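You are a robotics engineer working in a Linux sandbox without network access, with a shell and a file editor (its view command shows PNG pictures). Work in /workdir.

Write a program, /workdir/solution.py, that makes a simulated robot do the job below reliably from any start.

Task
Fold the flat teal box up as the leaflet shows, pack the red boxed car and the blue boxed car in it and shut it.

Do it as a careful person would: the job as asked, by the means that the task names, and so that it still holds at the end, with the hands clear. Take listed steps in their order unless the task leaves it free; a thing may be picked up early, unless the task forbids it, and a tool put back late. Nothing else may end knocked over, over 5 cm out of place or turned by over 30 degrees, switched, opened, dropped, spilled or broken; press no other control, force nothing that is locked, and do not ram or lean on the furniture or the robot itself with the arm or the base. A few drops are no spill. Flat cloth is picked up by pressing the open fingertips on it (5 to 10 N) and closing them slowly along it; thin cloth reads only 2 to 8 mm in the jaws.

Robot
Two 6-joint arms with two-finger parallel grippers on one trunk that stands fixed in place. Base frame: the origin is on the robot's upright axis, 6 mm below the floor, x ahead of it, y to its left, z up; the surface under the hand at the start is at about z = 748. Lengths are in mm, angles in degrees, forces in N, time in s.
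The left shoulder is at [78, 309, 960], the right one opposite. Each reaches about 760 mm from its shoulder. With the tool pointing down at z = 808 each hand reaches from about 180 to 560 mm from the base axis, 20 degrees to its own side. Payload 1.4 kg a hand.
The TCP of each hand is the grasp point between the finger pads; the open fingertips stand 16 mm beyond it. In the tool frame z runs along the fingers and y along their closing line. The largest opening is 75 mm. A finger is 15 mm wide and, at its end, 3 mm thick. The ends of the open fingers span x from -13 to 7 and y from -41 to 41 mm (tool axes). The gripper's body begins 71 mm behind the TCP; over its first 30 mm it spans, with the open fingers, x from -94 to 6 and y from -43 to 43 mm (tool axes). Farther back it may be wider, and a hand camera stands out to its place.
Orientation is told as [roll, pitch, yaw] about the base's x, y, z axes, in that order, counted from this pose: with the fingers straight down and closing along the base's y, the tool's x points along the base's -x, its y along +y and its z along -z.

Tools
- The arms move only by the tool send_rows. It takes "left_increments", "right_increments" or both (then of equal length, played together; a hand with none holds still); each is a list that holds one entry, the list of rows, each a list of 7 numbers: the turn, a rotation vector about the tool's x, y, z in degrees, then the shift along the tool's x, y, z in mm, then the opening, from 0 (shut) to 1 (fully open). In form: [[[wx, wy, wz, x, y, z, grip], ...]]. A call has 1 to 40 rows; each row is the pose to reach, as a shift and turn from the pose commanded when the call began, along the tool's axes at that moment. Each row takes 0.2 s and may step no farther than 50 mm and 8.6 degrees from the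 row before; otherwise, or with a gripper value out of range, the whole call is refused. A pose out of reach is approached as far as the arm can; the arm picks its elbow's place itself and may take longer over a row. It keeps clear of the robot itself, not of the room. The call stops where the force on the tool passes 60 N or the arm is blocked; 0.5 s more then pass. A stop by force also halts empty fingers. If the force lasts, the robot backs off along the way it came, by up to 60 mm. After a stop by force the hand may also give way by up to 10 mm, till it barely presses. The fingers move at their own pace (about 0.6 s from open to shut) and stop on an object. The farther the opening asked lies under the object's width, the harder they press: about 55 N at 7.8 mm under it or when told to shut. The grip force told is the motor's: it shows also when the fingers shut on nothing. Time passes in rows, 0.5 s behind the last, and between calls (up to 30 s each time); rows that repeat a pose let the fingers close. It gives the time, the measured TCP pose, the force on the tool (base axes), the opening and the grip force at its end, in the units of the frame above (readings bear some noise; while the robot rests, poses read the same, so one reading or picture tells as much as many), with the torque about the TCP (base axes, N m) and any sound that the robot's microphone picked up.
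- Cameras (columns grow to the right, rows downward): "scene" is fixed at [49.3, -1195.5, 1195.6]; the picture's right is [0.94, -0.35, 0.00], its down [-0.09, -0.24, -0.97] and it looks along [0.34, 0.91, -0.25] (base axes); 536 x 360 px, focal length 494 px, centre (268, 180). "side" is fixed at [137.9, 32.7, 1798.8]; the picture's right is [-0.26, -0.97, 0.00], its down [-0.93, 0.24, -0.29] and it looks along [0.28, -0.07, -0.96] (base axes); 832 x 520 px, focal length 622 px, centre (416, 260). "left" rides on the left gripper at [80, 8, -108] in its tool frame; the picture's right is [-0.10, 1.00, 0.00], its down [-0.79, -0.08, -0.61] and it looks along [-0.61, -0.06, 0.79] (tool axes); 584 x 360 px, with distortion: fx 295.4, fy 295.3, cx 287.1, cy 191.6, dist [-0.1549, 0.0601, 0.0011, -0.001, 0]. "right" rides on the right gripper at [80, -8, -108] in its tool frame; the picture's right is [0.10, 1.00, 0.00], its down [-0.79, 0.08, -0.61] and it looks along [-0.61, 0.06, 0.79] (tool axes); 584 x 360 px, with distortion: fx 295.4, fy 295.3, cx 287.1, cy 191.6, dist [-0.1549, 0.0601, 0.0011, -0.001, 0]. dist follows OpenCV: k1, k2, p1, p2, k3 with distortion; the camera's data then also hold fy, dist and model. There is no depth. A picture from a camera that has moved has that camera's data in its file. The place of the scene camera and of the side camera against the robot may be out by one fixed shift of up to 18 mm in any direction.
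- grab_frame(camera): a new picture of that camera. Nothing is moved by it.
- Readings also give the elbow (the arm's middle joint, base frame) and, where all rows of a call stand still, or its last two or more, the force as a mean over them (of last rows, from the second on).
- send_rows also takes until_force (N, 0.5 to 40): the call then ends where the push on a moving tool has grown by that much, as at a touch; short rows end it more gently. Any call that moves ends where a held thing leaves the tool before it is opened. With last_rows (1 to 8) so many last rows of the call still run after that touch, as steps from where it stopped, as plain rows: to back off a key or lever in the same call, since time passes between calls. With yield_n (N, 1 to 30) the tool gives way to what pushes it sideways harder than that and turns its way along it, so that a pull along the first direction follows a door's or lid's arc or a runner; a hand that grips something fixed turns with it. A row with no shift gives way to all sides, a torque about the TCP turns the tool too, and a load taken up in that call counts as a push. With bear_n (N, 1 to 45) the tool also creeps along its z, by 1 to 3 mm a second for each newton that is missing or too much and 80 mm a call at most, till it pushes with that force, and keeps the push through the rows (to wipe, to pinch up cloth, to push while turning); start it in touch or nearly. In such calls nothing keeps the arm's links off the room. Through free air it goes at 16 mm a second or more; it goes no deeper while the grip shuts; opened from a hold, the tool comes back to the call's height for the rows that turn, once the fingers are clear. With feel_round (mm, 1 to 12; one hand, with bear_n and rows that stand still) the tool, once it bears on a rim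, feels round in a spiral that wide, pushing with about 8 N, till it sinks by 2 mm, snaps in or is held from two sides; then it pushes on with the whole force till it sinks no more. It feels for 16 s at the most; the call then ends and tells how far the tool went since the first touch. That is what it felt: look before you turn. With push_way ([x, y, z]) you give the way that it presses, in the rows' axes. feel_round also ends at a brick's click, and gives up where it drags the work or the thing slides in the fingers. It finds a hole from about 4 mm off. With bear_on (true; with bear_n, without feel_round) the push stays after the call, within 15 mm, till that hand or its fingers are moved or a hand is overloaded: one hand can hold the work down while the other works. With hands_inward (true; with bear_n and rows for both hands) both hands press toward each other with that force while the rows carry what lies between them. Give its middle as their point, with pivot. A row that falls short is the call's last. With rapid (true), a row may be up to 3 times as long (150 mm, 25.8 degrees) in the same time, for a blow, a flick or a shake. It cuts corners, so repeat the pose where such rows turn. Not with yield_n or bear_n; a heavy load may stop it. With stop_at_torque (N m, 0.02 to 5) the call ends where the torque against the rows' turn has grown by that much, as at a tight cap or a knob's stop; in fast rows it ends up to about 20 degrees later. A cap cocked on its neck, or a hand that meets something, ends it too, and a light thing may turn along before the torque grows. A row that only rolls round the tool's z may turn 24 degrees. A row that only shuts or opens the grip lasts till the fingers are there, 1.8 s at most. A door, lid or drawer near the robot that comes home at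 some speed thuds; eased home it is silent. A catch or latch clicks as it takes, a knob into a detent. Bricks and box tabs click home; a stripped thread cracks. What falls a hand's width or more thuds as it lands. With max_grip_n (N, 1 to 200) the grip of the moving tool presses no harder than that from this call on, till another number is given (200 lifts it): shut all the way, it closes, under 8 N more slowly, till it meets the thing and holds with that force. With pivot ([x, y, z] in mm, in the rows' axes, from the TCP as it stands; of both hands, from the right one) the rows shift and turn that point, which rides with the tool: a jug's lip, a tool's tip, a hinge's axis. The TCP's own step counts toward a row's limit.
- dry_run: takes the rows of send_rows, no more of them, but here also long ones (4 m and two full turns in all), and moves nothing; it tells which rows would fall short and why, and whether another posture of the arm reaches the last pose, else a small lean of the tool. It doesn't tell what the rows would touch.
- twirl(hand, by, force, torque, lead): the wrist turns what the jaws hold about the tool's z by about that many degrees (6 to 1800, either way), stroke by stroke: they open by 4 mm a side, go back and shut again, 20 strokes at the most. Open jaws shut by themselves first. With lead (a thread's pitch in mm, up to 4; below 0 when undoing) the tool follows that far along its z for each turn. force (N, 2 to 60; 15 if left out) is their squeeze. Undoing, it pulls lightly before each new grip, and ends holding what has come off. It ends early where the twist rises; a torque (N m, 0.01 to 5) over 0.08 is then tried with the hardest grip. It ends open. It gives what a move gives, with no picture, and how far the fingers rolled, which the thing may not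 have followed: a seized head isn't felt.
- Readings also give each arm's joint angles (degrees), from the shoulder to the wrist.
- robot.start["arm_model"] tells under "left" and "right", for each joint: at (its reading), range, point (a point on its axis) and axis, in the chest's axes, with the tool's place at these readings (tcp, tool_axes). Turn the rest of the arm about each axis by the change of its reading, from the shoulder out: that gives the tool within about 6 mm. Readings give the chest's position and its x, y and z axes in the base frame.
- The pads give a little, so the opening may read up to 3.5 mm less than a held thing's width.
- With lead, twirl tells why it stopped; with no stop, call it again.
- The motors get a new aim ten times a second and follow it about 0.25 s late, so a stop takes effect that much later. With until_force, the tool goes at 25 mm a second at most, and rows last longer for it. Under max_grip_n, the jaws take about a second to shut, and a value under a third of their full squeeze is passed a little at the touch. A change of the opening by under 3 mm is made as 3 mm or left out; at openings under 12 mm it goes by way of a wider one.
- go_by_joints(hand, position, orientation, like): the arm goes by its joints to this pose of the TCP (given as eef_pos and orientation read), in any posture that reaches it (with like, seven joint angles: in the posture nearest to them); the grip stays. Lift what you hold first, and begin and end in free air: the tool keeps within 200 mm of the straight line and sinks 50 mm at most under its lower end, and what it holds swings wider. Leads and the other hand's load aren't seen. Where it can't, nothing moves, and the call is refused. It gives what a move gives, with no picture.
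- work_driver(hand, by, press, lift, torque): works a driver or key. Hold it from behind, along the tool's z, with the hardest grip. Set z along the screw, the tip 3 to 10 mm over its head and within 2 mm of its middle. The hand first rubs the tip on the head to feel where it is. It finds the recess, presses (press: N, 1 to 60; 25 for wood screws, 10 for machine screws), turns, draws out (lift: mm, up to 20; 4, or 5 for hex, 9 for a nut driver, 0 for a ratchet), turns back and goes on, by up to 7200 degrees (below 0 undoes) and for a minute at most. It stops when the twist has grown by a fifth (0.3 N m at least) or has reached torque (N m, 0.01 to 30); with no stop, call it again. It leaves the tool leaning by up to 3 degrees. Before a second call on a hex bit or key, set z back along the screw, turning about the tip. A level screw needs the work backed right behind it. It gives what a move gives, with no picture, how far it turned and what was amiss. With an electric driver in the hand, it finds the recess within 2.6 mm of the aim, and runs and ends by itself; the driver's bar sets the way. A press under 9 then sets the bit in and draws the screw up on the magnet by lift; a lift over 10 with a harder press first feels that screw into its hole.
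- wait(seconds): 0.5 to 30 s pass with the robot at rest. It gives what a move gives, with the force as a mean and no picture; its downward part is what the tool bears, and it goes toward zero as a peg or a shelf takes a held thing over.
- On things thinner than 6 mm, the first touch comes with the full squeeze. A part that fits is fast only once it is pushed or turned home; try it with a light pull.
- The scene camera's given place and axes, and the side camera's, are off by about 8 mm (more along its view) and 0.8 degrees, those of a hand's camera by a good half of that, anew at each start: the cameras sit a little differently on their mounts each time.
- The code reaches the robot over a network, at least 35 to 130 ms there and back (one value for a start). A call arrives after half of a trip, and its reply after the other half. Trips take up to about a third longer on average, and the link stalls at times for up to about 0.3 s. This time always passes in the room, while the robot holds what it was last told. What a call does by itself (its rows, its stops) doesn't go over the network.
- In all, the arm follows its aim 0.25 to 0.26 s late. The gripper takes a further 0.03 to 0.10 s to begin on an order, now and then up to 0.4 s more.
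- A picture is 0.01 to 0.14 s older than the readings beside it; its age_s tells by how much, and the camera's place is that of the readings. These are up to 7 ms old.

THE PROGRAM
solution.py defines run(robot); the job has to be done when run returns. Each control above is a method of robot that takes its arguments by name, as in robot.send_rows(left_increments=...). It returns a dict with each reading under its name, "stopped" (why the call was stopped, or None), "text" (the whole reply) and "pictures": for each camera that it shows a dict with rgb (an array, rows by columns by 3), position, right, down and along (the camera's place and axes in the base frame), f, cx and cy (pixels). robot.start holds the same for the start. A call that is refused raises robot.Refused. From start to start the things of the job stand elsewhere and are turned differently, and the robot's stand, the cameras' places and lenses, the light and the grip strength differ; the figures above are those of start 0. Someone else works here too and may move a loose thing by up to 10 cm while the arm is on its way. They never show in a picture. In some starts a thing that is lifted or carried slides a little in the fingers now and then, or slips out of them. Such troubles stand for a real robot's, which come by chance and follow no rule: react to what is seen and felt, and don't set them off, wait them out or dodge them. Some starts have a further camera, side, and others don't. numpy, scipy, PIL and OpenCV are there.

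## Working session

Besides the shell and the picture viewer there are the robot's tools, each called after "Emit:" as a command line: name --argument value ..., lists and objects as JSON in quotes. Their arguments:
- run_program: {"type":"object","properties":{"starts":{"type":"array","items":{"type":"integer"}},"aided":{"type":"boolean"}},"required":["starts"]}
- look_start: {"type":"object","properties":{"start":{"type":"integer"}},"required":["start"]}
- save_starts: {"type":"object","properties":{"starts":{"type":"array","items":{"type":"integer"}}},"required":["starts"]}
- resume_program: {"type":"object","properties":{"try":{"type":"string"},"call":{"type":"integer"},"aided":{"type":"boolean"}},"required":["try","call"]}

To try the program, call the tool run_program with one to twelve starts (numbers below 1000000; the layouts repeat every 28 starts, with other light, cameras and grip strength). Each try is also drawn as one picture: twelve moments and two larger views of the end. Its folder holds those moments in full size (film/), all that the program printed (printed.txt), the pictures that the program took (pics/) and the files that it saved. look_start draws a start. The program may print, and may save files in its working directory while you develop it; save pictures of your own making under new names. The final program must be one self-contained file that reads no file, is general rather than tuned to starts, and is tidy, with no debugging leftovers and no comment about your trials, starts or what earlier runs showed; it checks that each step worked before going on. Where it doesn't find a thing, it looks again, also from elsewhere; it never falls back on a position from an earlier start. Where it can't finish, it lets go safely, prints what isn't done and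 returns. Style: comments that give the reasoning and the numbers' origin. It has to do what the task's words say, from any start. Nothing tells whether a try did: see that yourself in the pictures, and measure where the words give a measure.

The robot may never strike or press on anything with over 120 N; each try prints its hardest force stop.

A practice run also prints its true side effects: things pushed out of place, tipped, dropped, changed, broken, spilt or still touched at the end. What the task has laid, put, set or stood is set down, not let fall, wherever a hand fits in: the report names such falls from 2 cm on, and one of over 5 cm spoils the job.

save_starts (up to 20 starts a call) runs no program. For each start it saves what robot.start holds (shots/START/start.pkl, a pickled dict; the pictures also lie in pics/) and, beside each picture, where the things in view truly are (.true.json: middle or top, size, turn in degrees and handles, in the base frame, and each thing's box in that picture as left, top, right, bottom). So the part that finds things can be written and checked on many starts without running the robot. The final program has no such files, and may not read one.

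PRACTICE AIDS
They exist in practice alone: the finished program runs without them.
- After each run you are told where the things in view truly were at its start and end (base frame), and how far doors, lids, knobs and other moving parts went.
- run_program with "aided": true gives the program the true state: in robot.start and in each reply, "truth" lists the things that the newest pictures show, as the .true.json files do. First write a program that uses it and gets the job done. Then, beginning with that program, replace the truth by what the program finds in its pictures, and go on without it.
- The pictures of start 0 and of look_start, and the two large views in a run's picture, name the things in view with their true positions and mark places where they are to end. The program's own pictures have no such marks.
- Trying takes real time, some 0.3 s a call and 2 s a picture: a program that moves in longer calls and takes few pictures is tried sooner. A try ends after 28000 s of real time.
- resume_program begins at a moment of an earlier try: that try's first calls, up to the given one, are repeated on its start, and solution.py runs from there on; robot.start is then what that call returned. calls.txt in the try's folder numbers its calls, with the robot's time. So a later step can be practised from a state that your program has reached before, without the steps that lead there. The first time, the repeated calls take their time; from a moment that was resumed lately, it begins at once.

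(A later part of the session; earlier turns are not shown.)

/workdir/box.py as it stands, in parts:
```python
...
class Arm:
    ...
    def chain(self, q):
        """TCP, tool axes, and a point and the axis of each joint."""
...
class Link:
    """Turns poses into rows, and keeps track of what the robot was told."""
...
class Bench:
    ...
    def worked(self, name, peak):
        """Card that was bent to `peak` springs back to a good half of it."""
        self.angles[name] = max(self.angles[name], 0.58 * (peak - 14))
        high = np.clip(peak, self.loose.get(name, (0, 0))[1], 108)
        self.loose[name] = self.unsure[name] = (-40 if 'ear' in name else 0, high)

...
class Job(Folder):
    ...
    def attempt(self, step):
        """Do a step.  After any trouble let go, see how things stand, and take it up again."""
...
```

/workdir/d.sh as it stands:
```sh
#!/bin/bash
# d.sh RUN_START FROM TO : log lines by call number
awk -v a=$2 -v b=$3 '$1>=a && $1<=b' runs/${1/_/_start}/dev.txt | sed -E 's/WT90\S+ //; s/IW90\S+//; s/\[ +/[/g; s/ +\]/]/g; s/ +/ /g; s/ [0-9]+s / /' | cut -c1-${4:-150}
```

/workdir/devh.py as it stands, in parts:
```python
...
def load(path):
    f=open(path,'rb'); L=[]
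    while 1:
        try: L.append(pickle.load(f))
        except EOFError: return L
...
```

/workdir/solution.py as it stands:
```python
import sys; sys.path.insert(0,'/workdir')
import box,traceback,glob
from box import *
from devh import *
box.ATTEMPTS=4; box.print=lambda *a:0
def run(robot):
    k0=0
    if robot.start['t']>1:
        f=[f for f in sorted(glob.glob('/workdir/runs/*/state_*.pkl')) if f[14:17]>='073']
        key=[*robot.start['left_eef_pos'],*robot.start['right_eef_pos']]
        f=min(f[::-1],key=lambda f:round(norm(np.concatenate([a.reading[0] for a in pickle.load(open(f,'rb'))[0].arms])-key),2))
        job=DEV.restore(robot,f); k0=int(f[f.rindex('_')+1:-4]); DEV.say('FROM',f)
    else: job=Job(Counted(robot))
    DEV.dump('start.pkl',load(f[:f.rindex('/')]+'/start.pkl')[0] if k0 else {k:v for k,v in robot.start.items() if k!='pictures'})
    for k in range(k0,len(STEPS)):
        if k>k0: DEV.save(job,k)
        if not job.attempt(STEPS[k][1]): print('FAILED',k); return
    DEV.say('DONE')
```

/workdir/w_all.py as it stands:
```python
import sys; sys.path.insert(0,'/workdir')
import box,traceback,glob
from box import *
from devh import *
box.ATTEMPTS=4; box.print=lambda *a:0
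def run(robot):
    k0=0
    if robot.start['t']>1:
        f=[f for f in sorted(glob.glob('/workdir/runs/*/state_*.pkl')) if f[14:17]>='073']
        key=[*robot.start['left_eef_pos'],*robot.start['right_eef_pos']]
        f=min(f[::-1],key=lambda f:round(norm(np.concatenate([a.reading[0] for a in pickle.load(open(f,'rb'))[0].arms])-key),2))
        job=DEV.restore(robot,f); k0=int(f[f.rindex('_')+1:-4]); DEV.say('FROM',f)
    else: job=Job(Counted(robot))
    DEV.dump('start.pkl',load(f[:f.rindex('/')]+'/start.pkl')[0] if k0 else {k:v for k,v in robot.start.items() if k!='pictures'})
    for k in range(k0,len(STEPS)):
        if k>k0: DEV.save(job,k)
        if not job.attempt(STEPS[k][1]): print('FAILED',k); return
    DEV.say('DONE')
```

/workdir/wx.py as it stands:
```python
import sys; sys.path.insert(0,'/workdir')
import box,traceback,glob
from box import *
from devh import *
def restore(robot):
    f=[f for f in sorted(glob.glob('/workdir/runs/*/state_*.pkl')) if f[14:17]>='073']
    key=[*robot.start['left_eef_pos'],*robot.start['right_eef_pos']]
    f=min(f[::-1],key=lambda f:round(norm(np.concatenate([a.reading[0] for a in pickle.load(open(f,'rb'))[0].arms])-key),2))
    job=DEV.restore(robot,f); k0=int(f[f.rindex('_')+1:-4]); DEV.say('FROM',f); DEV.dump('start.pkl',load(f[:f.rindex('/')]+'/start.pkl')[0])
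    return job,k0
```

```bash
cd /workdir && ./d.sh 082_4 321 400 170; ./d.sh 083_17 345 400 170; cat w_shut.py
```

```text
321 FROM /workdir/runs/081_start4/state_10.pkl
323 look l 0.93/171 [-0.2 -1.1 0.5 0.8] BW?38/36~1.8
326 look r 0.82/308 [-0.6 -1.3 -0.7 1.] 
330 up [54.2 -2.5 145.9] 72.2 g0 <346 35 736 -66 0> BW91 FL70 FW89 IW98 LBE91 LFE90 LID8 LS89 LW92 RBE90 RFE90 RS89 RW90 WT81
331 slid 49 [60. -3.9 92.4] 72.2 g0 
333 shove 2.2 lag 1.4 [24.6 0. 66.5] [29. -1.2 66.2] 72.2 g0 <346 36 736 -66 0> LID56
334 backed [-0.1 0. -0.3] [30.2 -1.8 63.2] 55.5 g0 LID60
336 look l 0.95/139 [-0.5 -1.5 0.1 0.7] LID?61/60~1.7
338 60 68 4.0 front [29.6 -2. 63.1] rear [78.1 -2.2 32.3] [-61.4 -0.2 100.2] 0.0 g39 
339 60 83 4.0 front [26.1 -2.2 64.] rear [74.5 -2.5 33.] [-56. -0.2 94.5] 0.0 g38 <344 38 736 -66 0> FL92
340 60 108 4.0 front [24.6 -2.4 65.2] rear [72.8 -2.6 33.8] [-48.9 0.4 89.6] 0.0 g39 <345 37 736 -66 0> FL112 LID62
341 66 108 4.1 front [23.1 -2.3 63.9] rear [71.2 -2.2 32.4] [-47.7 1.5 79.] 0.0 g38 <347 35 736 -66 0> BW87 LID68
342 73 106 2.8 front [21. -2.1 58.6] rear [69.1 -2.2 27.2] [-53.9 2.5 63.3] 0.0 g39 FL104 LID76
343 79 103 2.0 front [21.4 -2.4 52.3] rear [69.8 -2.3 21.2] [-57.2 1.6 49.4] 0.0 g39 FL98 LID82
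344 85 103 2.0 front [21.5 -2.4 47.4] rear [70.1 -2.4 16.6] [-58. 1.4 49.8] 0.0 g39 <347 34 736 -66 0> FL90 LBE89 LID87
345 eased <347 36 736 -66 0> 
347 pressed [21.1 -3.5 40.3] 69.9 g2 <344 38 736 -66 0> FL84 LID96
353 cars [0, 0]
356 look r 0.88/158 [-1.4 0.3 0.6 0.2] 
358 proud -1.0
358 DONE
345 FROM /workdir/runs/081_start17/state_10.pkl
347 look l 0.96/172 [-0.4 -1.6 -0.4 -0.3] BW?38/37~1.8
350 look r 0.87/370 [0.9 -2. -0.2 0.1] 
354 up [54.1 -1.9 146.4] 72.5 g0 <330 41 749 -65 0> BW91 FL68 FW89 IW97 LBE91 LFE90 LID8 LS89 LW92 RBE90 RFE90 RS89 RW92 WT82
355 slid 50 [59.8 -1. 93.] 72.2 g0 <330 41 749 -64 0> LID10
357 shove 2.2 lag 1.7 [24. 0. 66.8] [26.9 -0. 67.5] 72.5 g0 <331 42 749 -64 0> LID59
358 backed [-0.1 0. -0.3] [26.2 -0.5 64.6] 55.4 g1 <330 41 749 -63 0> LID63
360 look l 0.99/145 [-1.3 -0.8 -1.3 -0.6] LID?64/63~1.6
362 64 66 4.0 front [26.1 -0.5 64.7] rear [74.4 -0.4 33.2] [-64.6 1.4 93.3] 0.0 g39 
363 64 81 4.0 front [23.8 -0.9 64.9] rear [71.8 -0.7 33.3] [-57.6 1.2 88.3] 0.0 g38 <329 43 749 -64 0> FL89
364 64 108 4.0 front [23.6 -0.9 64.8] rear [71.5 -0.7 33.2] [-50.4 1.4 82.5] 0.0 g39 <330 42 749 -64 0> FL110
365 66 108 3.5 front [23.3 -0.6 64.6] rear [71.3 -0.4 33.] [-49.9 1.8 79.] 0.0 g38 <331 40 749 -64 0> FL108 LID66
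366 73 106 2.7 front [22.4 -0.6 58.9] rear [70.5 -0.6 27.6] [-53.8 1.8 62.6] 0.0 g38 <332 38 749 -64 0> FL102 LID73
367 79 103 2.0 front [23.1 -1.4 54.] rear [71.9 -1.3 23.2] [-55.4 1.9 49.8] 0.0 g39 <332 37 749 -64 0> FL97 LID80
368 85 103 2.0 front [22.9 -1. 48.4] rear [71.8 -0.7 17.9] [-56.3 1.1 49.8] 0.0 g38 FL93 LID86
369 eased <331 38 749 -64 0> BW88 FL90 LID90
371 pressed [21.4 -0.8 42.2] 69.9 g1 <330 41 749 -64 0> FL84 LID96
377 cars [0, 0]
380 look r 0.90/185 [-1.6 -1.3 0.6 0.1] 
382 proud -1.0
382 DONE
import sys; sys.path.insert(0,'/workdir')
from wx import *
old=Job.tuck_flap; n=[0]
def tuck(self,reach,gap,extra):
    n[0]+=1
    if n[0]==1: self.worked('lid',85); return
    old(self,reach,gap,extra)
    if n[0]==2:
        self.right.go(self.push_lid(90, 81, reach, 25, 0, 70), self.push_lid(90, 40, reach, 25, 0, 70),self.right.at((150, 0, 170), tool(270, 20, 0), OPEN), step=8)
        self.park(*self.arms); self.check_shut(); raise Trouble('passed?')
Job.tuck_flap=tuck
def run(robot):
    job,k=restore(robot); print(job.attempt(Job.shut))
```

```bash
cd /workdir && cat > w_shut.py <<'EOF'
import sys; sys.path.insert(0,'/workdir')
from wx import *
old=Job.tuck_flap; n=[0]
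def tuck(self,reach,gap,extra):
    n[0]+=1
    if n[0]==1: self.worked('lid',85); return
    old(self,reach,gap,extra)
Job.tuck_flap=tuck
box.ATTEMPTS=3
def run(robot):
    job,k=restore(robot); print(job.attempt(Job.shut))
EOF
cp w_shut.py solution.py
```

```text
(no output)
```

Emit:
resume_program --try "081_start4" --call 321 --aided true

```text
start 4: the program ran to its end; ended at 807 s after 82 calls; force stops 0; side effects: none; picture: runs/084_start4/film.png
truly, at the start (base frame, mm): flat teal box middle [339.0, 36.0, 736.0], turned -61.0 degrees; boxed car middle [287.0, 291.0, 749.0], turned -170.0 degrees; flat teal box inside top [340.0, 36.0, 738.0], turned -61.0 degrees; boxed car middle [424.0, -173.0, 749.0], turned -78.0 degrees; finned valve cover middle [395.0, -417.0, 744.0], turned -89.0 degrees; flat teal box left back ear middle [371.0, 165.0, 736.0], turned to 0.0 degrees (shut 90.0, open 0.0); carburetor middle [285.0, -419.0, 748.0], turned -89.0 degrees; flat teal box left side middle [292.0, 122.0, 736.0], turned to 0.0 degrees (shut 90.0, open 0.0); flat teal box left lid wing middle [454.0, 199.0, 736.0], turned to 0.0 degrees (shut 90.0, open 0.0); flat teal box back wall middle [419.0, 79.0, 736.0], turned to -0.0 degrees (shut 90.0, open 0.0); intake manifold middle [398.0, -337.0, 746.0], turned -89.0 degrees; model engine leaflet middle [576.0, -544.0, 868.0], turned -89.0 degrees; crank pulley middle [288.0, -339.0, 743.0], turned -89.0 degrees; flat teal box lid middle [494.0, 120.0, 736.0], turned to -0.0 degrees (shut 90.0, open 0.0); flat teal box left front ear middle [210.0, 77.0, 736.0], turned to -0.0 degrees (shut 90.0, open 0.0); square mast middle [364.0, 463.0, 820.0], turned -89.0 degrees
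truly, at the end (base frame, mm): flat teal box middle [348.0, 34.0, 736.0], turned -156.0 degrees; boxed car middle [379.0, 41.0, 752.0], turned 113.0 degrees; flat teal box inside top [349.0, 33.0, 738.0], turned -156.0 degrees; boxed car middle [324.0, 20.0, 752.0], turned -67.0 degrees; crank pulley middle [288.0, -339.0, 743.0], turned -89.0 degrees; intake manifold middle [398.0, -337.0, 746.0], turned -89.0 degrees; square mast middle [364.0, 463.0, 820.0], turned -89.0 degrees; flat teal box wall top middle [322.0, 95.0, 780.0], turned to 79.1 degrees (shut 90.0, open 0.0); flat teal box front wall middle [321.0, 98.0, 758.0], turned to 89.4 degrees (shut 90.0, open 0.0); carburetor middle [285.0, -419.0, 748.0], turned -89.0 degrees; flat teal box inner wall middle [323.0, 91.0, 759.0], turned to 99.8 degrees (shut 90.0, open 0.0); flat teal box lid flap middle [325.0, 87.0, 757.0], turned to 84.4 degrees (shut 90.0, open 0.0); finned valve cover middle [395.0, -417.0, 744.0], turned -89.0 degrees; battery cover middle [224.0, 420.0, 748.0], turned -89.0 degrees; flat teal box right back ear middle [327.0, -47.0, 758.0], turned to 89.6 degrees (shut 90.0, open 0.0); flat teal box left side middle [419.0, 65.0, 758.0], turned to 89.6 degrees (shut 90.0, open 0.0)
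truly, parts that move: flat teal box left back ear turns from 90 (shut) to 0 (open) degrees: 0 at the start, 0 to 91.4 on the way, 89.5 at the end; flat teal box left side turns from 90 (shut) to 0 (open) degrees: 0 at the start, 0 to 89.6 on the way, 89.6 at the end; flat teal box left lid wing turns from 90 (shut) to 0 (open) degrees: 0 at the start, 0 to 91.6 on the way, 91 at the end; flat teal box back wall turns from 90 (shut) to 0 (open) degrees: -0 at the start, -0 to 90.6 on the way, 87.3 at the end; flat teal box lid turns from 90 (shut) to 0 (open) degrees: -0 at the start, -0 to 95.3 on the way, 95.2 at the end; flat teal box left front ear turns from 90 (shut) to 0 (open) degrees: -0 at the start, -0 to 89.6 on the way, 89.5 at the end; flat teal box lid flap turns from 90 (shut) to 0 (open) degrees: 69.6 at the start, 57.2 to 98.4 on the way, 84.4 at the end; flat teal box right lid wing turns from 90 (shut) to 0 (open) degrees: 90.1 at the start, 89.7 to 90.1 on the way, 89.7 at the end
the lid has sprung open
True
```

```bash
cd /workdir && ./d.sh 084_4 334 450 170
```

```text
334 backed [-0.1 0. -0.3] [30.2 -1.4 62.1] 55.5 g0 <347 35 736 -66 0> LID62
336 pressed [19.3 -3.8 47.5] 69.9 g1 <341 44 736 -65 0> FL57 LID82
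342 cars [np.float64(0.6), np.float64(0.61)]
343 TROUBLE the lid has sprung open shut:1723 check_shut:1732 <329 67 736 -66 0> LID43
353 let go 
355 look l 0.83/183 [-0.5 0.4 0.4 1.] BW?49/51~1.6 LID?42/42~1.7 FL?49/58~0.9 LBE?90/91~1.4 LW?82/92~2.3 RBE?89/90~1.7 RW?92/90~1.3
357 bring left [-65.5 25. 20.] [332. 32. -66.]
359 look l 0.94/146 [-1.6 -2. 0.1 0.9] FL49/58~3.0 LW85/92~2.0
362 pinched [-64.9 25.3 21.7] 8.7 g52 <330 66 736 -66 0> BW50 IW100
363 carried [-68.8 25.6 21.7] 8.7 g52 <348 37 736 -66 0> 
368 look l 0.95/151 [-3.5 -0.2 1.2 0.4] FL49/58~3.0 LW86/92~2.0
371 look l 0.87/169 [0.5 -0.9 0.5 0.3] FL49/58~3.0 LW87/92~2.2
374 look r 0.79/151 [1.9 -1.4 -0.6 0.] FL50/58~2.9 LW87/92~3.0
377 low [31.4 -3.3 66.3] 54.3 g0 <348 39 736 -66 0> BW90 LID55 WT79
378 shove 2.2 lag -1.0 [22.2 0. 67.5] [24.5 -3.3 65.6] 71.4 g0 BW89 LID63
379 backed [0.1 -0. 0.2] [26.3 -3.4 61.9] 57.4 g0 LID67
381 look l 0.90/107 [-0.3 -1.5 0.5 0.1] LID?65/67~1.7 FL49/58~3.0 LW87/92~3.0
383 64 49 4.0 front [26.3 -3.4 61.9] rear [76.5 -3.7 30.1] [-64.9 0.3 97.2] 0.0 g41 
384 64 64 4.0 front [21.4 -3.1 64.9] rear [70.9 -3.2 32.1] [-57.8 3.2 91.5] 0.0 g40 <347 41 736 -66 0> BW86 FL74 LID69
385 64 108 4.0 front [19.7 -3.3 65.4] rear [69.5 -3.3 32.3] [-48.5 2.4 82.7] 0.0 g40 <349 37 736 -67 0> FL98 LBE89 LID73
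386 66 108 2.7 front [20.3 -3. 64.8] rear [70.2 -3.3 31.9] [-49.3 1.9 79.9] 0.0 g40 
387 73 106 2.0 front [21.3 -2.8 59.4] rear [71.4 -3. 27.6] [-53.6 0.3 62.4] 0.0 g40 <349 34 736 -66 0> FL94 LID77
388 79 103 2.0 front [21. -3. 54.2] rear [71.5 -3.2 22.3] [-54.7 0.8 50.1] 0.0 g40 LID82
389 85 103 2.0 front [20.3 -3.1 49.1] rear [70.9 -3.1 17.3] [-55.3 0.4 50.1] 0.0 g40 FL90 LID86
390 eased <349 35 736 -66 0> LID89
392 pressed [19.4 -3.7 40.8] 70.7 g1 <348 34 736 -66 0> BW87 FL84 LID95
398 cars [0, 0]
401 look r 0.87/152 [-1.2 0.6 0.6 -0.] 
403 proud -1.0
```

```bash
cd /workdir && cp w_all.py solution.py; grep SAVED runs/081_start{7,8}/dev.txt; ./d.sh 081_7 150 245 170 | cut -c1-140; echo; ./d.sh 081_8 178 245 140
```

```text
runs/081_start7/dev.txt:19 25s SAVED 1
runs/081_start7/dev.txt:90 195s SAVED 2
runs/081_start7/dev.txt:136 306s SAVED 3
runs/081_start7/dev.txt:152 338s SAVED 4
runs/081_start8/dev.txt:19 24s SAVED 1
runs/081_start8/dev.txt:82 164s SAVED 2
runs/081_start8/dev.txt:146 276s SAVED 3
runs/081_start8/dev.txt:162 306s SAVED 4
151 look r 0.75/248 [-1. 2. 0.6 0.3] RFE?75/76~0.7
152 SAVED 4
154 look r 0.96/150 [-2.5 -1.3 0.2 -0.1]
157 look r 0.92/152 [-2.4 -0.8 0. -0.3]
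160 pinched [35.6 -83.2 14.9] 2.2 g55 <327 -12 733 0 0> 
161 carried [34.4 -81.5 14.9] 2.2 g55 <395 24 733 -48 1> 
165 look l 0.87/187 [-1. -0.8 -1.3 0.2]
168 ear [-44. 34.1 27.] [-37.5 41.7 30.] 0.0 g42 <397 23 733 -48 0> LFE148 LS93 RS81
169 free <397 23 733 -49 0> LFE77 LS86
171 look l 0.96/203 [-0.8 -1.1 -0.5 0.2] LFE?77/77~0.7
174 look l 0.93/226 [-1.2 0.2 -0.9 0.6]
176 tipped [41.9 -72.9 32.3] 2.2 g55 <401 25 758 -48 15> BW4 LID11 RS78
177 under [-138.7 24.6 17.8] 0.0 g42 
178 down [38.4 -73.1 16.8] 2.2 g54 <403 22 746 -50 9> FW12 IW6 LID2 RS88 RW2 WT7
180 upright [-93.8 23.8 73.6] 0.0 g43 <404 21 733 -50 0> BW0 FW62 LFE83 LID0 LS81 RFE89 RS92
181 look l 0.74/122 [-5.4 -1.8 0.2 -0.6] FW?65/62~1.7
182 shove 2.5 lag -2.4 [-64.1 25. 83.1] [-61.3 25.2 85.] 45.6 g0 FW88 LFE89
183 shove 2.0 lag 2.7 [-47.9 25. 77.2] [-54. 23.4 74.1] 45.6 g0 FW91 IW9 LFE91 WT11
184 shove 2.6 lag 1.9 [-47.9 25. 77.2] [-53.4 24.1 73.5] 45.6 g0 
185 shove 3.0 lag -0.8 [-37.8 25. 67.6] [-54.8 20.4 56.8] 45.6 g0 <408 19 733 -51 0> 
186 shove 2.8 lag -3.6 [-32.6 25. 58.2] [-54.2 20.3 49.1] 45.6 g0 <411 16 733 -52 0> IW2 WT5
187 shove 2.1 lag 0.7 [-30.3 25. 48.4] [-53.9 20.1 49.6] 45.4 g0 <412 15 733 -52 0> 
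188 82 25 [-30.8 25. 38.6] [-91.8 20.3 40.9] [-51.3 20.6 49.4] 39.4 g0 <413 13 733 -52 0> WT8
189 82 42 [-34.1 25. 29.7] [-89.9 23. 26.8] [-53.2 23.1 29.5] 34.8 g0 <414 13 733 -53 0> IW6 WT11
190 82 61 [-40.8 25. 21.4] [-86.7 24.4 33.2] [-57.1 24.5 29.5] 27.8 g0 <415 13 733 -53 0> IW10 WT16
191 forward [-59.5 24.8 29.8] 27.8 g0 WT22
192 pinched [-58.9 29.5 15.6] 0.0 g39 <414 14 733 -53 0> IW4 WT12
192 TROUBLE the inner wall does not lie against the front wall fold_front:1762 roll_inner_wall:1556 
202 let go <444 -8 733 -58 0> FW52 IW1 LFE80 RFE76 RS70 WT8
204 look l 0.77/349 [0.3 1. 0.2 -0.1] FW?43/52~0.9 WT?30/8~2.1 IW?25/1~2.2 LS?81/81~1.4 LFE?80/80~1.0 LBE?-38/-37~1.4 RS?69/70~0.9 RFE?76/76
206 bring left [0. -81.4 14.6] [398. 22. -49.]
207 NOTE ['left hand out of reach, approached as far as the arm can: row 14 (row 14: the arm would meet the other arm; short by 24.0 mm and 
207 TROUBLE left hand out of reach, approached as far as the arm can: row 14 (row 14: the arm would meet the other arm; short by 24.0 mm and
216 let go 
218 look l 0.90/330 [0.6 1. -0.1 -0.1] FW?42/52~0.9 WT?67/8~2.4 IW?97/1~2.1 LS?81/81~1.4 LFE?80/80~1.0 LBE?-40/-37~1.5 RS?69/70~0.8 RFE?75/7
221 look r 0.95/155 [-1.4 -0.8 -0.2 0.3] FW42/52~3.0 WT67/8~3.0 IW97/1~3.0
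224 look r 0.72/151 [-0. -0.4 -0.2 -0.1] FW42/52~3.0 WT67/8~3.0 IW97/1~3.0
227 pinched [36. -80.1 18.1] 2.2 g55 <447 -7 733 -58 0> 
228 carried [36.1 -78.5 18.8] 2.2 g55 <398 25 733 -49 0> 
232 look l 0.71/159 [-0.2 -1.7 -0.5 0.5] FW42/50~2.9 WT65/8~2.4 IW95/1~2.2
237 gathered [-64.9 28.4 26.5] 75.1 g0 <402 24 733 -50 0> FW85 LFE88 RFE90 RS92
238 shove 2.5 lag -8.9 [-30.3 25. 48.4] [-37.9 25.6 39.7] 46.2 g0 <403 23 733 -50 0> FW57 LFE82
239 82 25 [-30.8 25. 38.6] [-72.5 26.7 20.8] [-31.4 26.6 31.8] 40.5 g0 FW70 LFE85
240 82 42 [-34.1 25. 29.7] [-71.2 27.7 18.2] [-34.8 27.6 23.4] 34.8 g0 FW75
241 82 61 [-40.8 25. 21.4] [-68.9 26.9 19.8] [-38.1 27. 18.] 28.9 g1 FW85 LFE88
242 forward [-42.8 27.1 14.8] 28.9 g0 IW3 WT10
243 pinched [-61.4 25.4 19.4] 5.1 g56 <399 25 733 -49 0> FW90 IW2 LBE-34 WT3
243 TROUBLE the inner wall does not lie against the front wall fold_front:1762 roll_inner_wall:1556 

178 ear [-44.1 33.7 26.5] [-42.4 40.5 28.2] 0.0 g39 <393 16 739 -51 0> LFE142 LS93 RS81
179 free LFE73 LS87
181 look l 0.98/215 [-1.7 -2.4 -0.5 -0.2] LFE?73/73~0.7
184 look l 0.96/239 [-2.1 -2. -0.9 0.1]
186 tipped [42. -76.6 32.9] 2.2 g57 <394 15 766 -51 15> BW4 LID11 RS79
187 under [-139.2 23.7 17.4] 0.0 g43 
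188 down [36.9 -74.8 16.8] 2.2 g57 <396 16 755 -53 10> FW12 IW6 LID2 RS89 RW2 WT7
190 upright [-93.1 25.5 72.5] 0.0 g43 <399 16 740 -52 1> BW0 FW64 LFE82 LID0 LS79 RFE89 RS92
191 look l 0.97/157 [0.8 -0.4 -0.9 -0.7] FW?63/64~1.7
192 shove 2.5 lag 0.5 [-64.1 25. 83.1] [-64.6 23.9 83.4] 45.7 g0 <401 16 740 -53 0> FW90 LFE90 LS81
193 shove 2.6 lag 2.8 [-47.9 25. 77.2] [-50.4 24. 78.6] 45.7 g0 <401 15 740 -53 0> IW13 LFE92 WT17
194 shove 3.2 lag 2.1 [-47.9 25. 77.2] [-49.8 23.8 78.3] 45.7 g0 
195 shove 3.6 lag 1.4 [-37.8 25. 67.6] [-38.8 23.5 68.6] 45.7 g0 LFE95 WT38
196 shove 3.9 lag 0.9 [-32.6 25. 58.2] [-33.2 23.3 59.] 45.7 g0 <401 15 739 -53 0> LFE98 WT55
197 shove 4.0 lag 2.5 [-30.3 25. 48.4] [-31.7 22.9 50.9] 45.7 g0 IW15 LS84 WT66
198 82 25 [-30.8 25. 38.6] [-72.7 22.8 28.] [-32.2 22.9 39.1] 40.0 g0 IW31 LFE95 LS86 WT72
199 82 42 [-34.1 25. 29.7] [-72.3 22.9 27.5] [-35.4 22.9 32.8] 35.3 g1 IW43 LFE93
200 NOTE ['stopped in row 3 (left hand): the held thing left the tool; the commanded pose is now the measured one']
200 TROUBLE stopped in row 3 (left hand): the held thing left the tool; the commanded pose is now the measured fold_front:1762 roll_inner_wa
210 let go <408 19 739 -53 0> FW51 IW28 LFE84 RFE79 RS70 WT42
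212 look l 0.94/405 [-0.2 -0.7 0.9 -0.3] FW?52/51~0.8 WT?26/42~1.8 IW?46/28~1.9 LS?86/86~1.0 LFE?97/84~1.2 LBE?-35/-34~1.3 RS?71/70~0.7 RFE?
215 look r 0.98/155 [-1.8 -0.6 -0.4 -0.4] WT26/42~3.0 IW46/28~3.0 LFE97/84~3.0
218 look r 0.58/151 [0. -0.7 -0.5 -0.6] WT26/42~3.0 IW46/28~3.0 LFE97/84~3.0
221 pinched [34.4 -80.6 14.3] 2.2 g57 <409 19 740 -54 0> 
222 carried [35.3 -78.9 14.4] 2.2 g57 <393 17 739 -52 0> 
226 look l 0.93/180 [-2.8 -3.2 -0.3 -0.2] WT26/42~2.6 IW46/28~2.7 LFE97/84~3.0
231 gathered [-65.5 30.6 27.7] 74.9 g2 <394 17 739 -52 0> FW90 LFE93 LS83 RFE90 RS92
232 shove 2.5 lag -6.6 [-30.3 25. 48.4] [-31.7 30.5 41.9] 47.2 g12 <396 15 739 -52 0> FW64 IW70 LFE86 LS85 WT45
233 82 25 [-30.8 25. 38.6] [-74.8 29.9 24.9] [-32.4 30.3 36.2] 41.8 g16 FW70 IW112 LFE88 LS88 WT6
234 82 42 [-34.1 25. 29.7] [-74.4 29.8 25.3] [-32.1 30.1 31.3] 40.7 g54 FW74 IW120 LS90 WT2
235 82 61 [-40.8 25. 21.4] [-73.5 29.5 25.9] [-30.9 29.7 23.8] 40.7 g54 FW80 WT6
236 forward [-32.6 29.4 20.1] 40.7 g54 FW82 LFE89 WT9
237 pinched [-31.3 30.1 27.4] 40.7 g53 FW77 WT3
238 forward [-31. 27.6 14.4] 45.7 g0 IW71 WT18
239 pinched [-45.5 28.5 16.9] 40.3 g57 FW57 IW77 LFE84 LS85 WT25
240 forward [-35.9 27.3 11.7] 45.4 g0 FW72 IW71 LFE86 LS82
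241 pinched [-44.1 27.6 16.8] 40.0 g57 FW60 IW76 LFE83 WT23
242 forward [-35.7 26.7 10.9] 45.0 g1 FW74 IW71 LFE86 LS80
243 pinched [-44.7 27. 15.8] 39.6 g57 <396 16 739 -52 0> FW60 IW78 LFE82 WT21
243 TROUBLE the inner wall does not lie against the front wall fold_front:1762 roll_inner_wall:1556 
```

```bash
cd /workdir && for s in 2 4 10 11 12 13 16 17 18; do n=$(grep -m1 " upright " runs/081_start$s/dev.txt | cut -d' ' -f1); echo "== $s"; ./d.sh 081_$s $((n+2)) $((n+20)) 125 | grep -E "shove|^[0-9]+ 82 " | awk '{a[NR]=$0} END{for(i=1;i<=NR;i++) if(i==2||i>NR-4) print a[i]}'; done; grep -h "held thing" runs/081_start*/dev.txt | grep NOTE | cut -c1-200
```

```text
== 2
515 shove 3.3 lag 1.0 [-64.1 25. 83.1] [-65.6 22.2 81.1] 45.6 g0 FW90
520 shove 4.7 lag -0.2 [-30.3 25. 48.4] [-36.4 21. 48.4] 45.6 g0 IW22 LS85 WT66
521 82 25 [-30.8 25. 38.6] [-78.1 21.4 27.6] [-37.4 21.4 37.8] 40.0 g0 <405 20 733 -49 0> IW41 LS86 WT69
522 82 42 [-34.1 25. 29.7] [-75.7 21.5 30.5] [-38.1 21.4 35.7] 36.0 g0 IW46 LFE95
523 82 61 [-40.8 25. 21.4] [-73. 21.9 31.5] [-42. 21.8 29.6] 29.1 g0 IW62
== 4
158 shove 2.4 lag 3.0 [-47.9 25. 77.2] [-50.6 25.1 78.7] 45.6 g0 <427 23 736 -51 0> IW13 WT20
164 shove 5.3 lag 0.8 [-30.3 25. 48.4] [-33.4 25.7 49.3] 46.0 g1 IW20 WT68
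165 82 25 [-30.8 25. 38.6] [-77. 25.7 24.6] [-36.4 25.7 35.1] 39.9 g0 <427 23 736 -51 0> IW45 LFE94 LS87 WT71
166 82 42 [-34.1 25. 29.7] [-75.2 27.3 19.8] [-39.2 27.2 24.5] 34.2 g1 FW89 IW58 LFE92 WT74
167 82 61 [-40.8 25. 21.4] [-78.5 26.1 20.] [-49.2 25.9 17.3] 27.4 g2 IW74 LFE89 WT78
== 10
166 shove 2.4 lag 2.9 [-47.9 25. 77.2] [-50.8 25.4 78.3] 46.0 g0 IW13 LFE92 WT19
171 shove 4.5 lag 1.9 [-30.3 25. 48.4] [-33.7 25.4 50.4] 46.2 g0 
172 82 25 [-30.8 25. 38.6] [-75.4 25.6 24.9] [-34.7 25.7 35.6] 40.1 g0 <413 29 733 -49 0> IW45 LFE95 LS86 WT66
173 82 42 [-34.1 25. 29.7] [-74.1 25.3 25.1] [-37.6 25.3 30.] 34.8 g0 IW53 WT69
174 82 61 [-40.8 25. 21.4] [-75.5 26.2 22.6] [-46.4 26.1 20.1] 27.2 g1 IW78 LFE92
== 11
193 shove 3.0 lag 2.5 [-47.9 25. 77.2] [-51.6 21.1 76.5] 45.5 g0 <409 23 748 -51 1> IW12 LFE92 WT20
196 shove 3.8 lag 2.4 [-30.3 25. 48.4] [-36.3 20.7 50.9] 45.6 g0 <409 22 747 -51 1> IW19 LS84 WT66
197 82 25 [-30.8 25. 38.6] [-78.3 20.4 28.3] [-37.8 20.4 38.5] 39.8 g0 IW40 LFE95 LS86 WT71
198 82 42 [-34.1 25. 29.7] [-78.5 20.5 28.9] [-40.1 20.5 33.8] 36.7 g0 <409 22 747 -51 0> IW49
199 82 61 [-40.8 25. 21.4] [-74.9 19.6 30.7] [-43.9 19.5 28.6] 29.0 g0 <409 22 746 -51 0> IW60 LFE92 WT73
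== 12
172 shove 2.5 lag 5.3 [-47.9 25. 77.2] [-54.8 24.9 77.1] 45.6 g0 FW91 IW10 LFE91 WT13
178 shove 5.7 lag 1.1 [-30.3 25. 48.4] [-33.2 27. 49.6] 46.1 g0 IW15 LS84 WT67
179 82 25 [-30.8 25. 38.6] [-74.6 26.8 25.3] [-33.9 26.8 36.1] 40.1 g0 IW41 LFE95 LS86 WT69
180 82 42 [-34.1 25. 29.7] [-73.7 27.8 23.6] [-36.1 27.8 29.1] 36.0 g0 IW54 WT71
181 82 61 [-40.8 25. 21.4] [-73.1 27.8 21.4] [-44.6 27.8 19.3] 26.6 g1 <408 26 735 -49 0> IW77 LFE92
== 13
191 shove 2.3 lag 2.7 [-47.9 25. 77.2] [-52.8 25.3 75.5] 45.4 g0 IW12 LFE92 WT18
195 shove 3.4 lag 1.6 [-30.3 25. 48.4] [-35.7 25.1 50.2] 45.7 g0 IW17 WT66
196 82 25 [-30.8 25. 38.6] [-71.8 25.6 27.9] [-31.3 25.6 39.1] 40.0 g2 IW37 LFE96 LS86 WT68
197 82 42 [-34.1 25. 29.7] [-72.3 25.3 27.6] [-33.6 25.3 33.6] 37.1 g1 IW46
198 82 61 [-40.8 25. 21.4] [-73.4 25.2 27.8] [-43. 25.1 25.9] 28.4 g2 IW69 LFE93
== 16
163 shove 2.6 lag 4.2 [-47.9 25. 77.2] [-51.7 24.1 79.2] 45.6 g0 <407 17 737 -53 1> IW13 WT17
169 shove 5.5 lag 1.0 [-30.3 25. 48.4] [-33. 24. 49.4] 45.9 g0 IW18 LS84 WT67
170 82 25 [-30.8 25. 38.6] [-75.4 24.5 24.6] [-34.7 24.5 35.1] 40.0 g0 <407 17 736 -52 0> IW42 LFE94 LS86 WT71
171 82 42 [-34.1 25. 29.7] [-77.9 24.8 23.3] [-39.3 24.6 28.2] 36.9 g0 IW55 LFE93 WT73
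172 82 61 [-40.8 25. 21.4] [-77.2 24.2 24.8] [-46.8 24.2 22.4] 28.5 g0 FW88 IW66 LFE90 WT78
== 17
183 shove 2.5 lag 1.7 [-47.9 25. 77.2] [-50.1 25.6 77.1] 45.8 g0 FW91 IW10 LFE91 WT12
188 shove 4.7 lag 1.9 [-30.3 25. 48.4] [-28.6 26.6 50.3] 46.1 g0 LFE99 LS84 WT67
189 82 25 [-30.8 25. 38.6] [-69.5 26.2 27.4] [-28.9 26.3 39.2] 40.3 g1 <410 32 749 -49 0> IW33 LFE94 LS86 WT71
190 82 42 [-34.1 25. 29.7] [-71.3 25.6 25.] [-32.6 25.6 31.] 37.1 g1 <410 33 749 -49 0> FW89 IW48 WT74
191 82 61 [-40.8 25. 21.4] [-72.1 25.2 25.7] [-40.5 25.1 23.8] 29.6 g0 FW87 IW63 LFE89 WT79
== 18
163 shove 2.2 lag 3.2 [-47.9 25. 77.2] [-51. 26.5 78.5] 46.0 g0 <408 22 734 -51 1> IW13 WT16
168 shove 4.7 lag 1.5 [-30.3 25. 48.4] [-31.6 27.3 50.] 46.4 g1 WT68
169 82 25 [-30.8 25. 38.6] [-73.8 27.5 25.2] [-32.4 27.4 36.1] 40.8 g0 <408 22 733 -51 0> IW40 LFE95 LS86 WT70
170 82 42 [-34.1 25. 29.7] [-72.9 27.6 24.1] [-36.5 27.4 29.2] 34.8 g0 FW88 IW50 LFE91 WT76
171 82 61 [-40.8 25. 21.4] [-75. 27.5 23.5] [-43.9 27.2 21.1] 29.2 g1 IW66 LFE89 LS88 WT79
272 559s NOTE ['stopped in row 9 (right hand): the held thing left the tool; the commanded pose is now the measured one']
245 480s NOTE ['stopped in row 8 (right hand): the held thing left the tool; the commanded pose is now the measured one']
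103 206s NOTE ['stopped in row 7 (left hand): the held thing left the tool; the commanded pose is now the measured one']
200 371s NOTE ['stopped in row 3 (left hand): the held thing left the tool; the commanded pose is now the measured one']
274 494s NOTE ['stopped in row 7 (left hand): the held thing left the tool; the commanded pose is now the measured one']
```

```bash
cd /workdir && cat > t30.py <<'EOF'
import sys; from devh import *; import box; from box import *
class R: pass
for run,n in (('081_start8',200),('081_start8',274),('081_start10',272),('081_start12',245),('081_start13',103),('081_start16',234),('081_start8',91)):
    R.start=load(f'runs/{run}/start.pkl')[0]; l=Link(R); L={e['n']:e for e in load(f'runs/{run}/log.pkl')}
    print(run,n)
    for k in range(n-1,n+14):
        if k not in L or n+1<k<n+6: continue
        s=f' {k}'
        for a in l.arms:
            e=L[k][a.name]; sent=e['path'][-1] if len(e['path']) else e['frm']
            s+=f" {a.name[0]}{len(e['path']):2d} {(a.chain(sent)[0]-a.chain(e['q'])[0]).round()}".ljust(30)
        print(s)
EOF
python t30.py; sed -n 198,203p runs/081_start8/calls.txt | cut -c1-200
```

```text
081_start8 200
 199 l 3 [  0.   9. -19.]          r 0 [ -7.  -6. -15.]         
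 200 l 3 [  3.   7. -20.]          r 0 [ -7.  -7. -16.]         
 201 l 2 [ 0. -0. -1.]             r 0 [-0.  0.  0.]            
 206 l 0 [0. 3. 7.]                r 6 [ 1. -2.  4.]            
 207 l10 [-1.  4.  3.]             r 0 [ 1. -3.  4.]            
 209 l 0 [ 0. -0.  0.]             r11 [-2. -2.  1.]            
 211 l 9 [ 2. -1.  2.]             r 0 [ 0. -1. -0.]            
 213 l 8 [-1. -0.  0.]             r 0 [ 0. -1. -0.]            
081_start8 274
 273 l 4 [ 11. -11.  10.]          r 0 [ -2.  -6. -16.]         
 274 l 7 [-10.   1.  -5.]          r 0 [ -2.  -6. -17.]         
 275 l 2 [ 0. -0. -1.]             r 0 [-0. -0.  0.]            
 280 l 0 [1. 0. 5.]                r 6 [ 2. -1.  5.]            
 281 l 9 [-4. -0.  1.]             r 0 [ 2. -1.  6.]            
 283 l 0 [-0.  0.  0.]             r11 [ 1. -3.  1.]            
 285 l 9 [ 1. -4.  1.]             r 0 [-0. -1.  0.]            
 287 l 8 [-2.  2. -1.]             r 0 [-0. -1.  0.]            
081_start10 272
 271 l 0 [ -1.   3. -15.]          r12 [-53.  13. -80.]         
 272 l 0 [  0.   3. -17.]          r 9 [-41.  39. -95.]         
 273 l 0 [-0. -0.  0.]             r 2 [-2. -5.  2.]            
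 278 l 6 [1. 1. 5.]                r 0 [ 2. -5. 13.]            
 279 l 8 [-1.  2.  1.]             r 0 [ 2. -5. 13.]            
 281 l 0 [1. 1. 0.]                r 9 [ 6. -0. 22.]            
 283 l 9 [ 1. -2. -0.]             r 0 [ 0. -0.  0.]            
 285 l 8 [-2.  2.  0.]             r 0 [ 0. -0.  0.]            
081_start12 245
 244 l 0 [  5.   5. -19.]          r 4 [ 17.  22. -76.]         
 245 l 0 [  8.   9. -21.]          r 8 [  40.   33. -104.]      
 246 l 0 [-1. -1.  0.]             r 2 [-6. -4. 10.]            
 251 l 8 [ 2. -2.  4.]             r 0 [-1. -2.  6.]            
 253 l 0 [ 0. -0.  0.]             r14 [-1.  2. 34.]            
 255 l 9 [ 1. -3. -1.]             r 0 [ 0. -0.  0.]            
 257 l 8 [-5.  2.  4.]             r 0 [ 0. -0.  0.]            
 258 l10 [-1.  2. -2.]             r 0 [ 0. -0.  0.]            
081_start13 103
 102 l 8 [  3. -13. -67.]          r 0 [-1. -2. -0.]            
 103 l 7 [  21.  -53. -105.]       r 0 [-2. -3. -0.]            
 104 l 2 [-5.  7.  7.]             r 0 [0. 0. 0.]               
 109 l10 [11.  2. 31.]             r 0 [ 1.  1. -0.]            
 111 l 0 [0. 0. 0.]                r 1 [-1.  1.  0.]            
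 113 l 9 [-0. -1. -0.]             r 0 [ 0. -1.  0.]            
 115 l 8 [-1. -0.  1.]             r 0 [ 0. -0.  0.]            
 116 l 0 [-1. -1.  1.]             r 1 [-0. -0. -0.]            
081_start16 234
 233 l 0 [  5.   5. -16.]          r27 [-54.   0. -56.]         
 234 l 0 [  8.   7. -18.]          r13 [ 95.  56. -81.]         
 235 l 0 [-2. -1.  1.]             r 2 [-7. -6.  4.]            
 240 l 6 [1. 1. 6.]                r 0 [-5. -7. 11.]            
 241 l 8 [1. 0. 5.]                r 0 [-5. -7. 11.]            
 243 l 0 [0. 0. 0.]                r13 [-3. -3. 17.]            
 245 l 9 [-1. -2.  0.]             r 0 [ 0. -1. -0.]            
 247 l 8 [-3.  3.  1.]             r 0 [ 0. -1. -0.]            
081_start8 91
 90 l 0 [ 0. -1. -0.]             r 7 [ -82. -108.  -91.]      
 91 l 0 [ 0. -1. -0.]             r21 [-6.  9. 46.]            
 92 l 2 [ 2. -1.  1.]             r 0 [1. 8. 6.]               
 97 l 0 [ 2. -1.  1.]             r 6 [5. 6. 9.]               
 98 l 1 [ 0. -1. -1.]             r 0 [5. 6. 9.]               
 100 l 0 [ 0. -0.  0.]             r11 [  6.  -4. -10.]         
 102 l 9 [ 2. -3. -1.]             r 0 [-0. -0.  0.]            
 104 l 8 [-3.  0. -1.]             r 0 [-0. -1.  0.]            
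198 368.1 s send_rows
199 369.2 s send_rows
200 370.8 s send_rows
201 371.7 s send_rows
202 372.7 s send_rows
203 374.6 s send_rows
```

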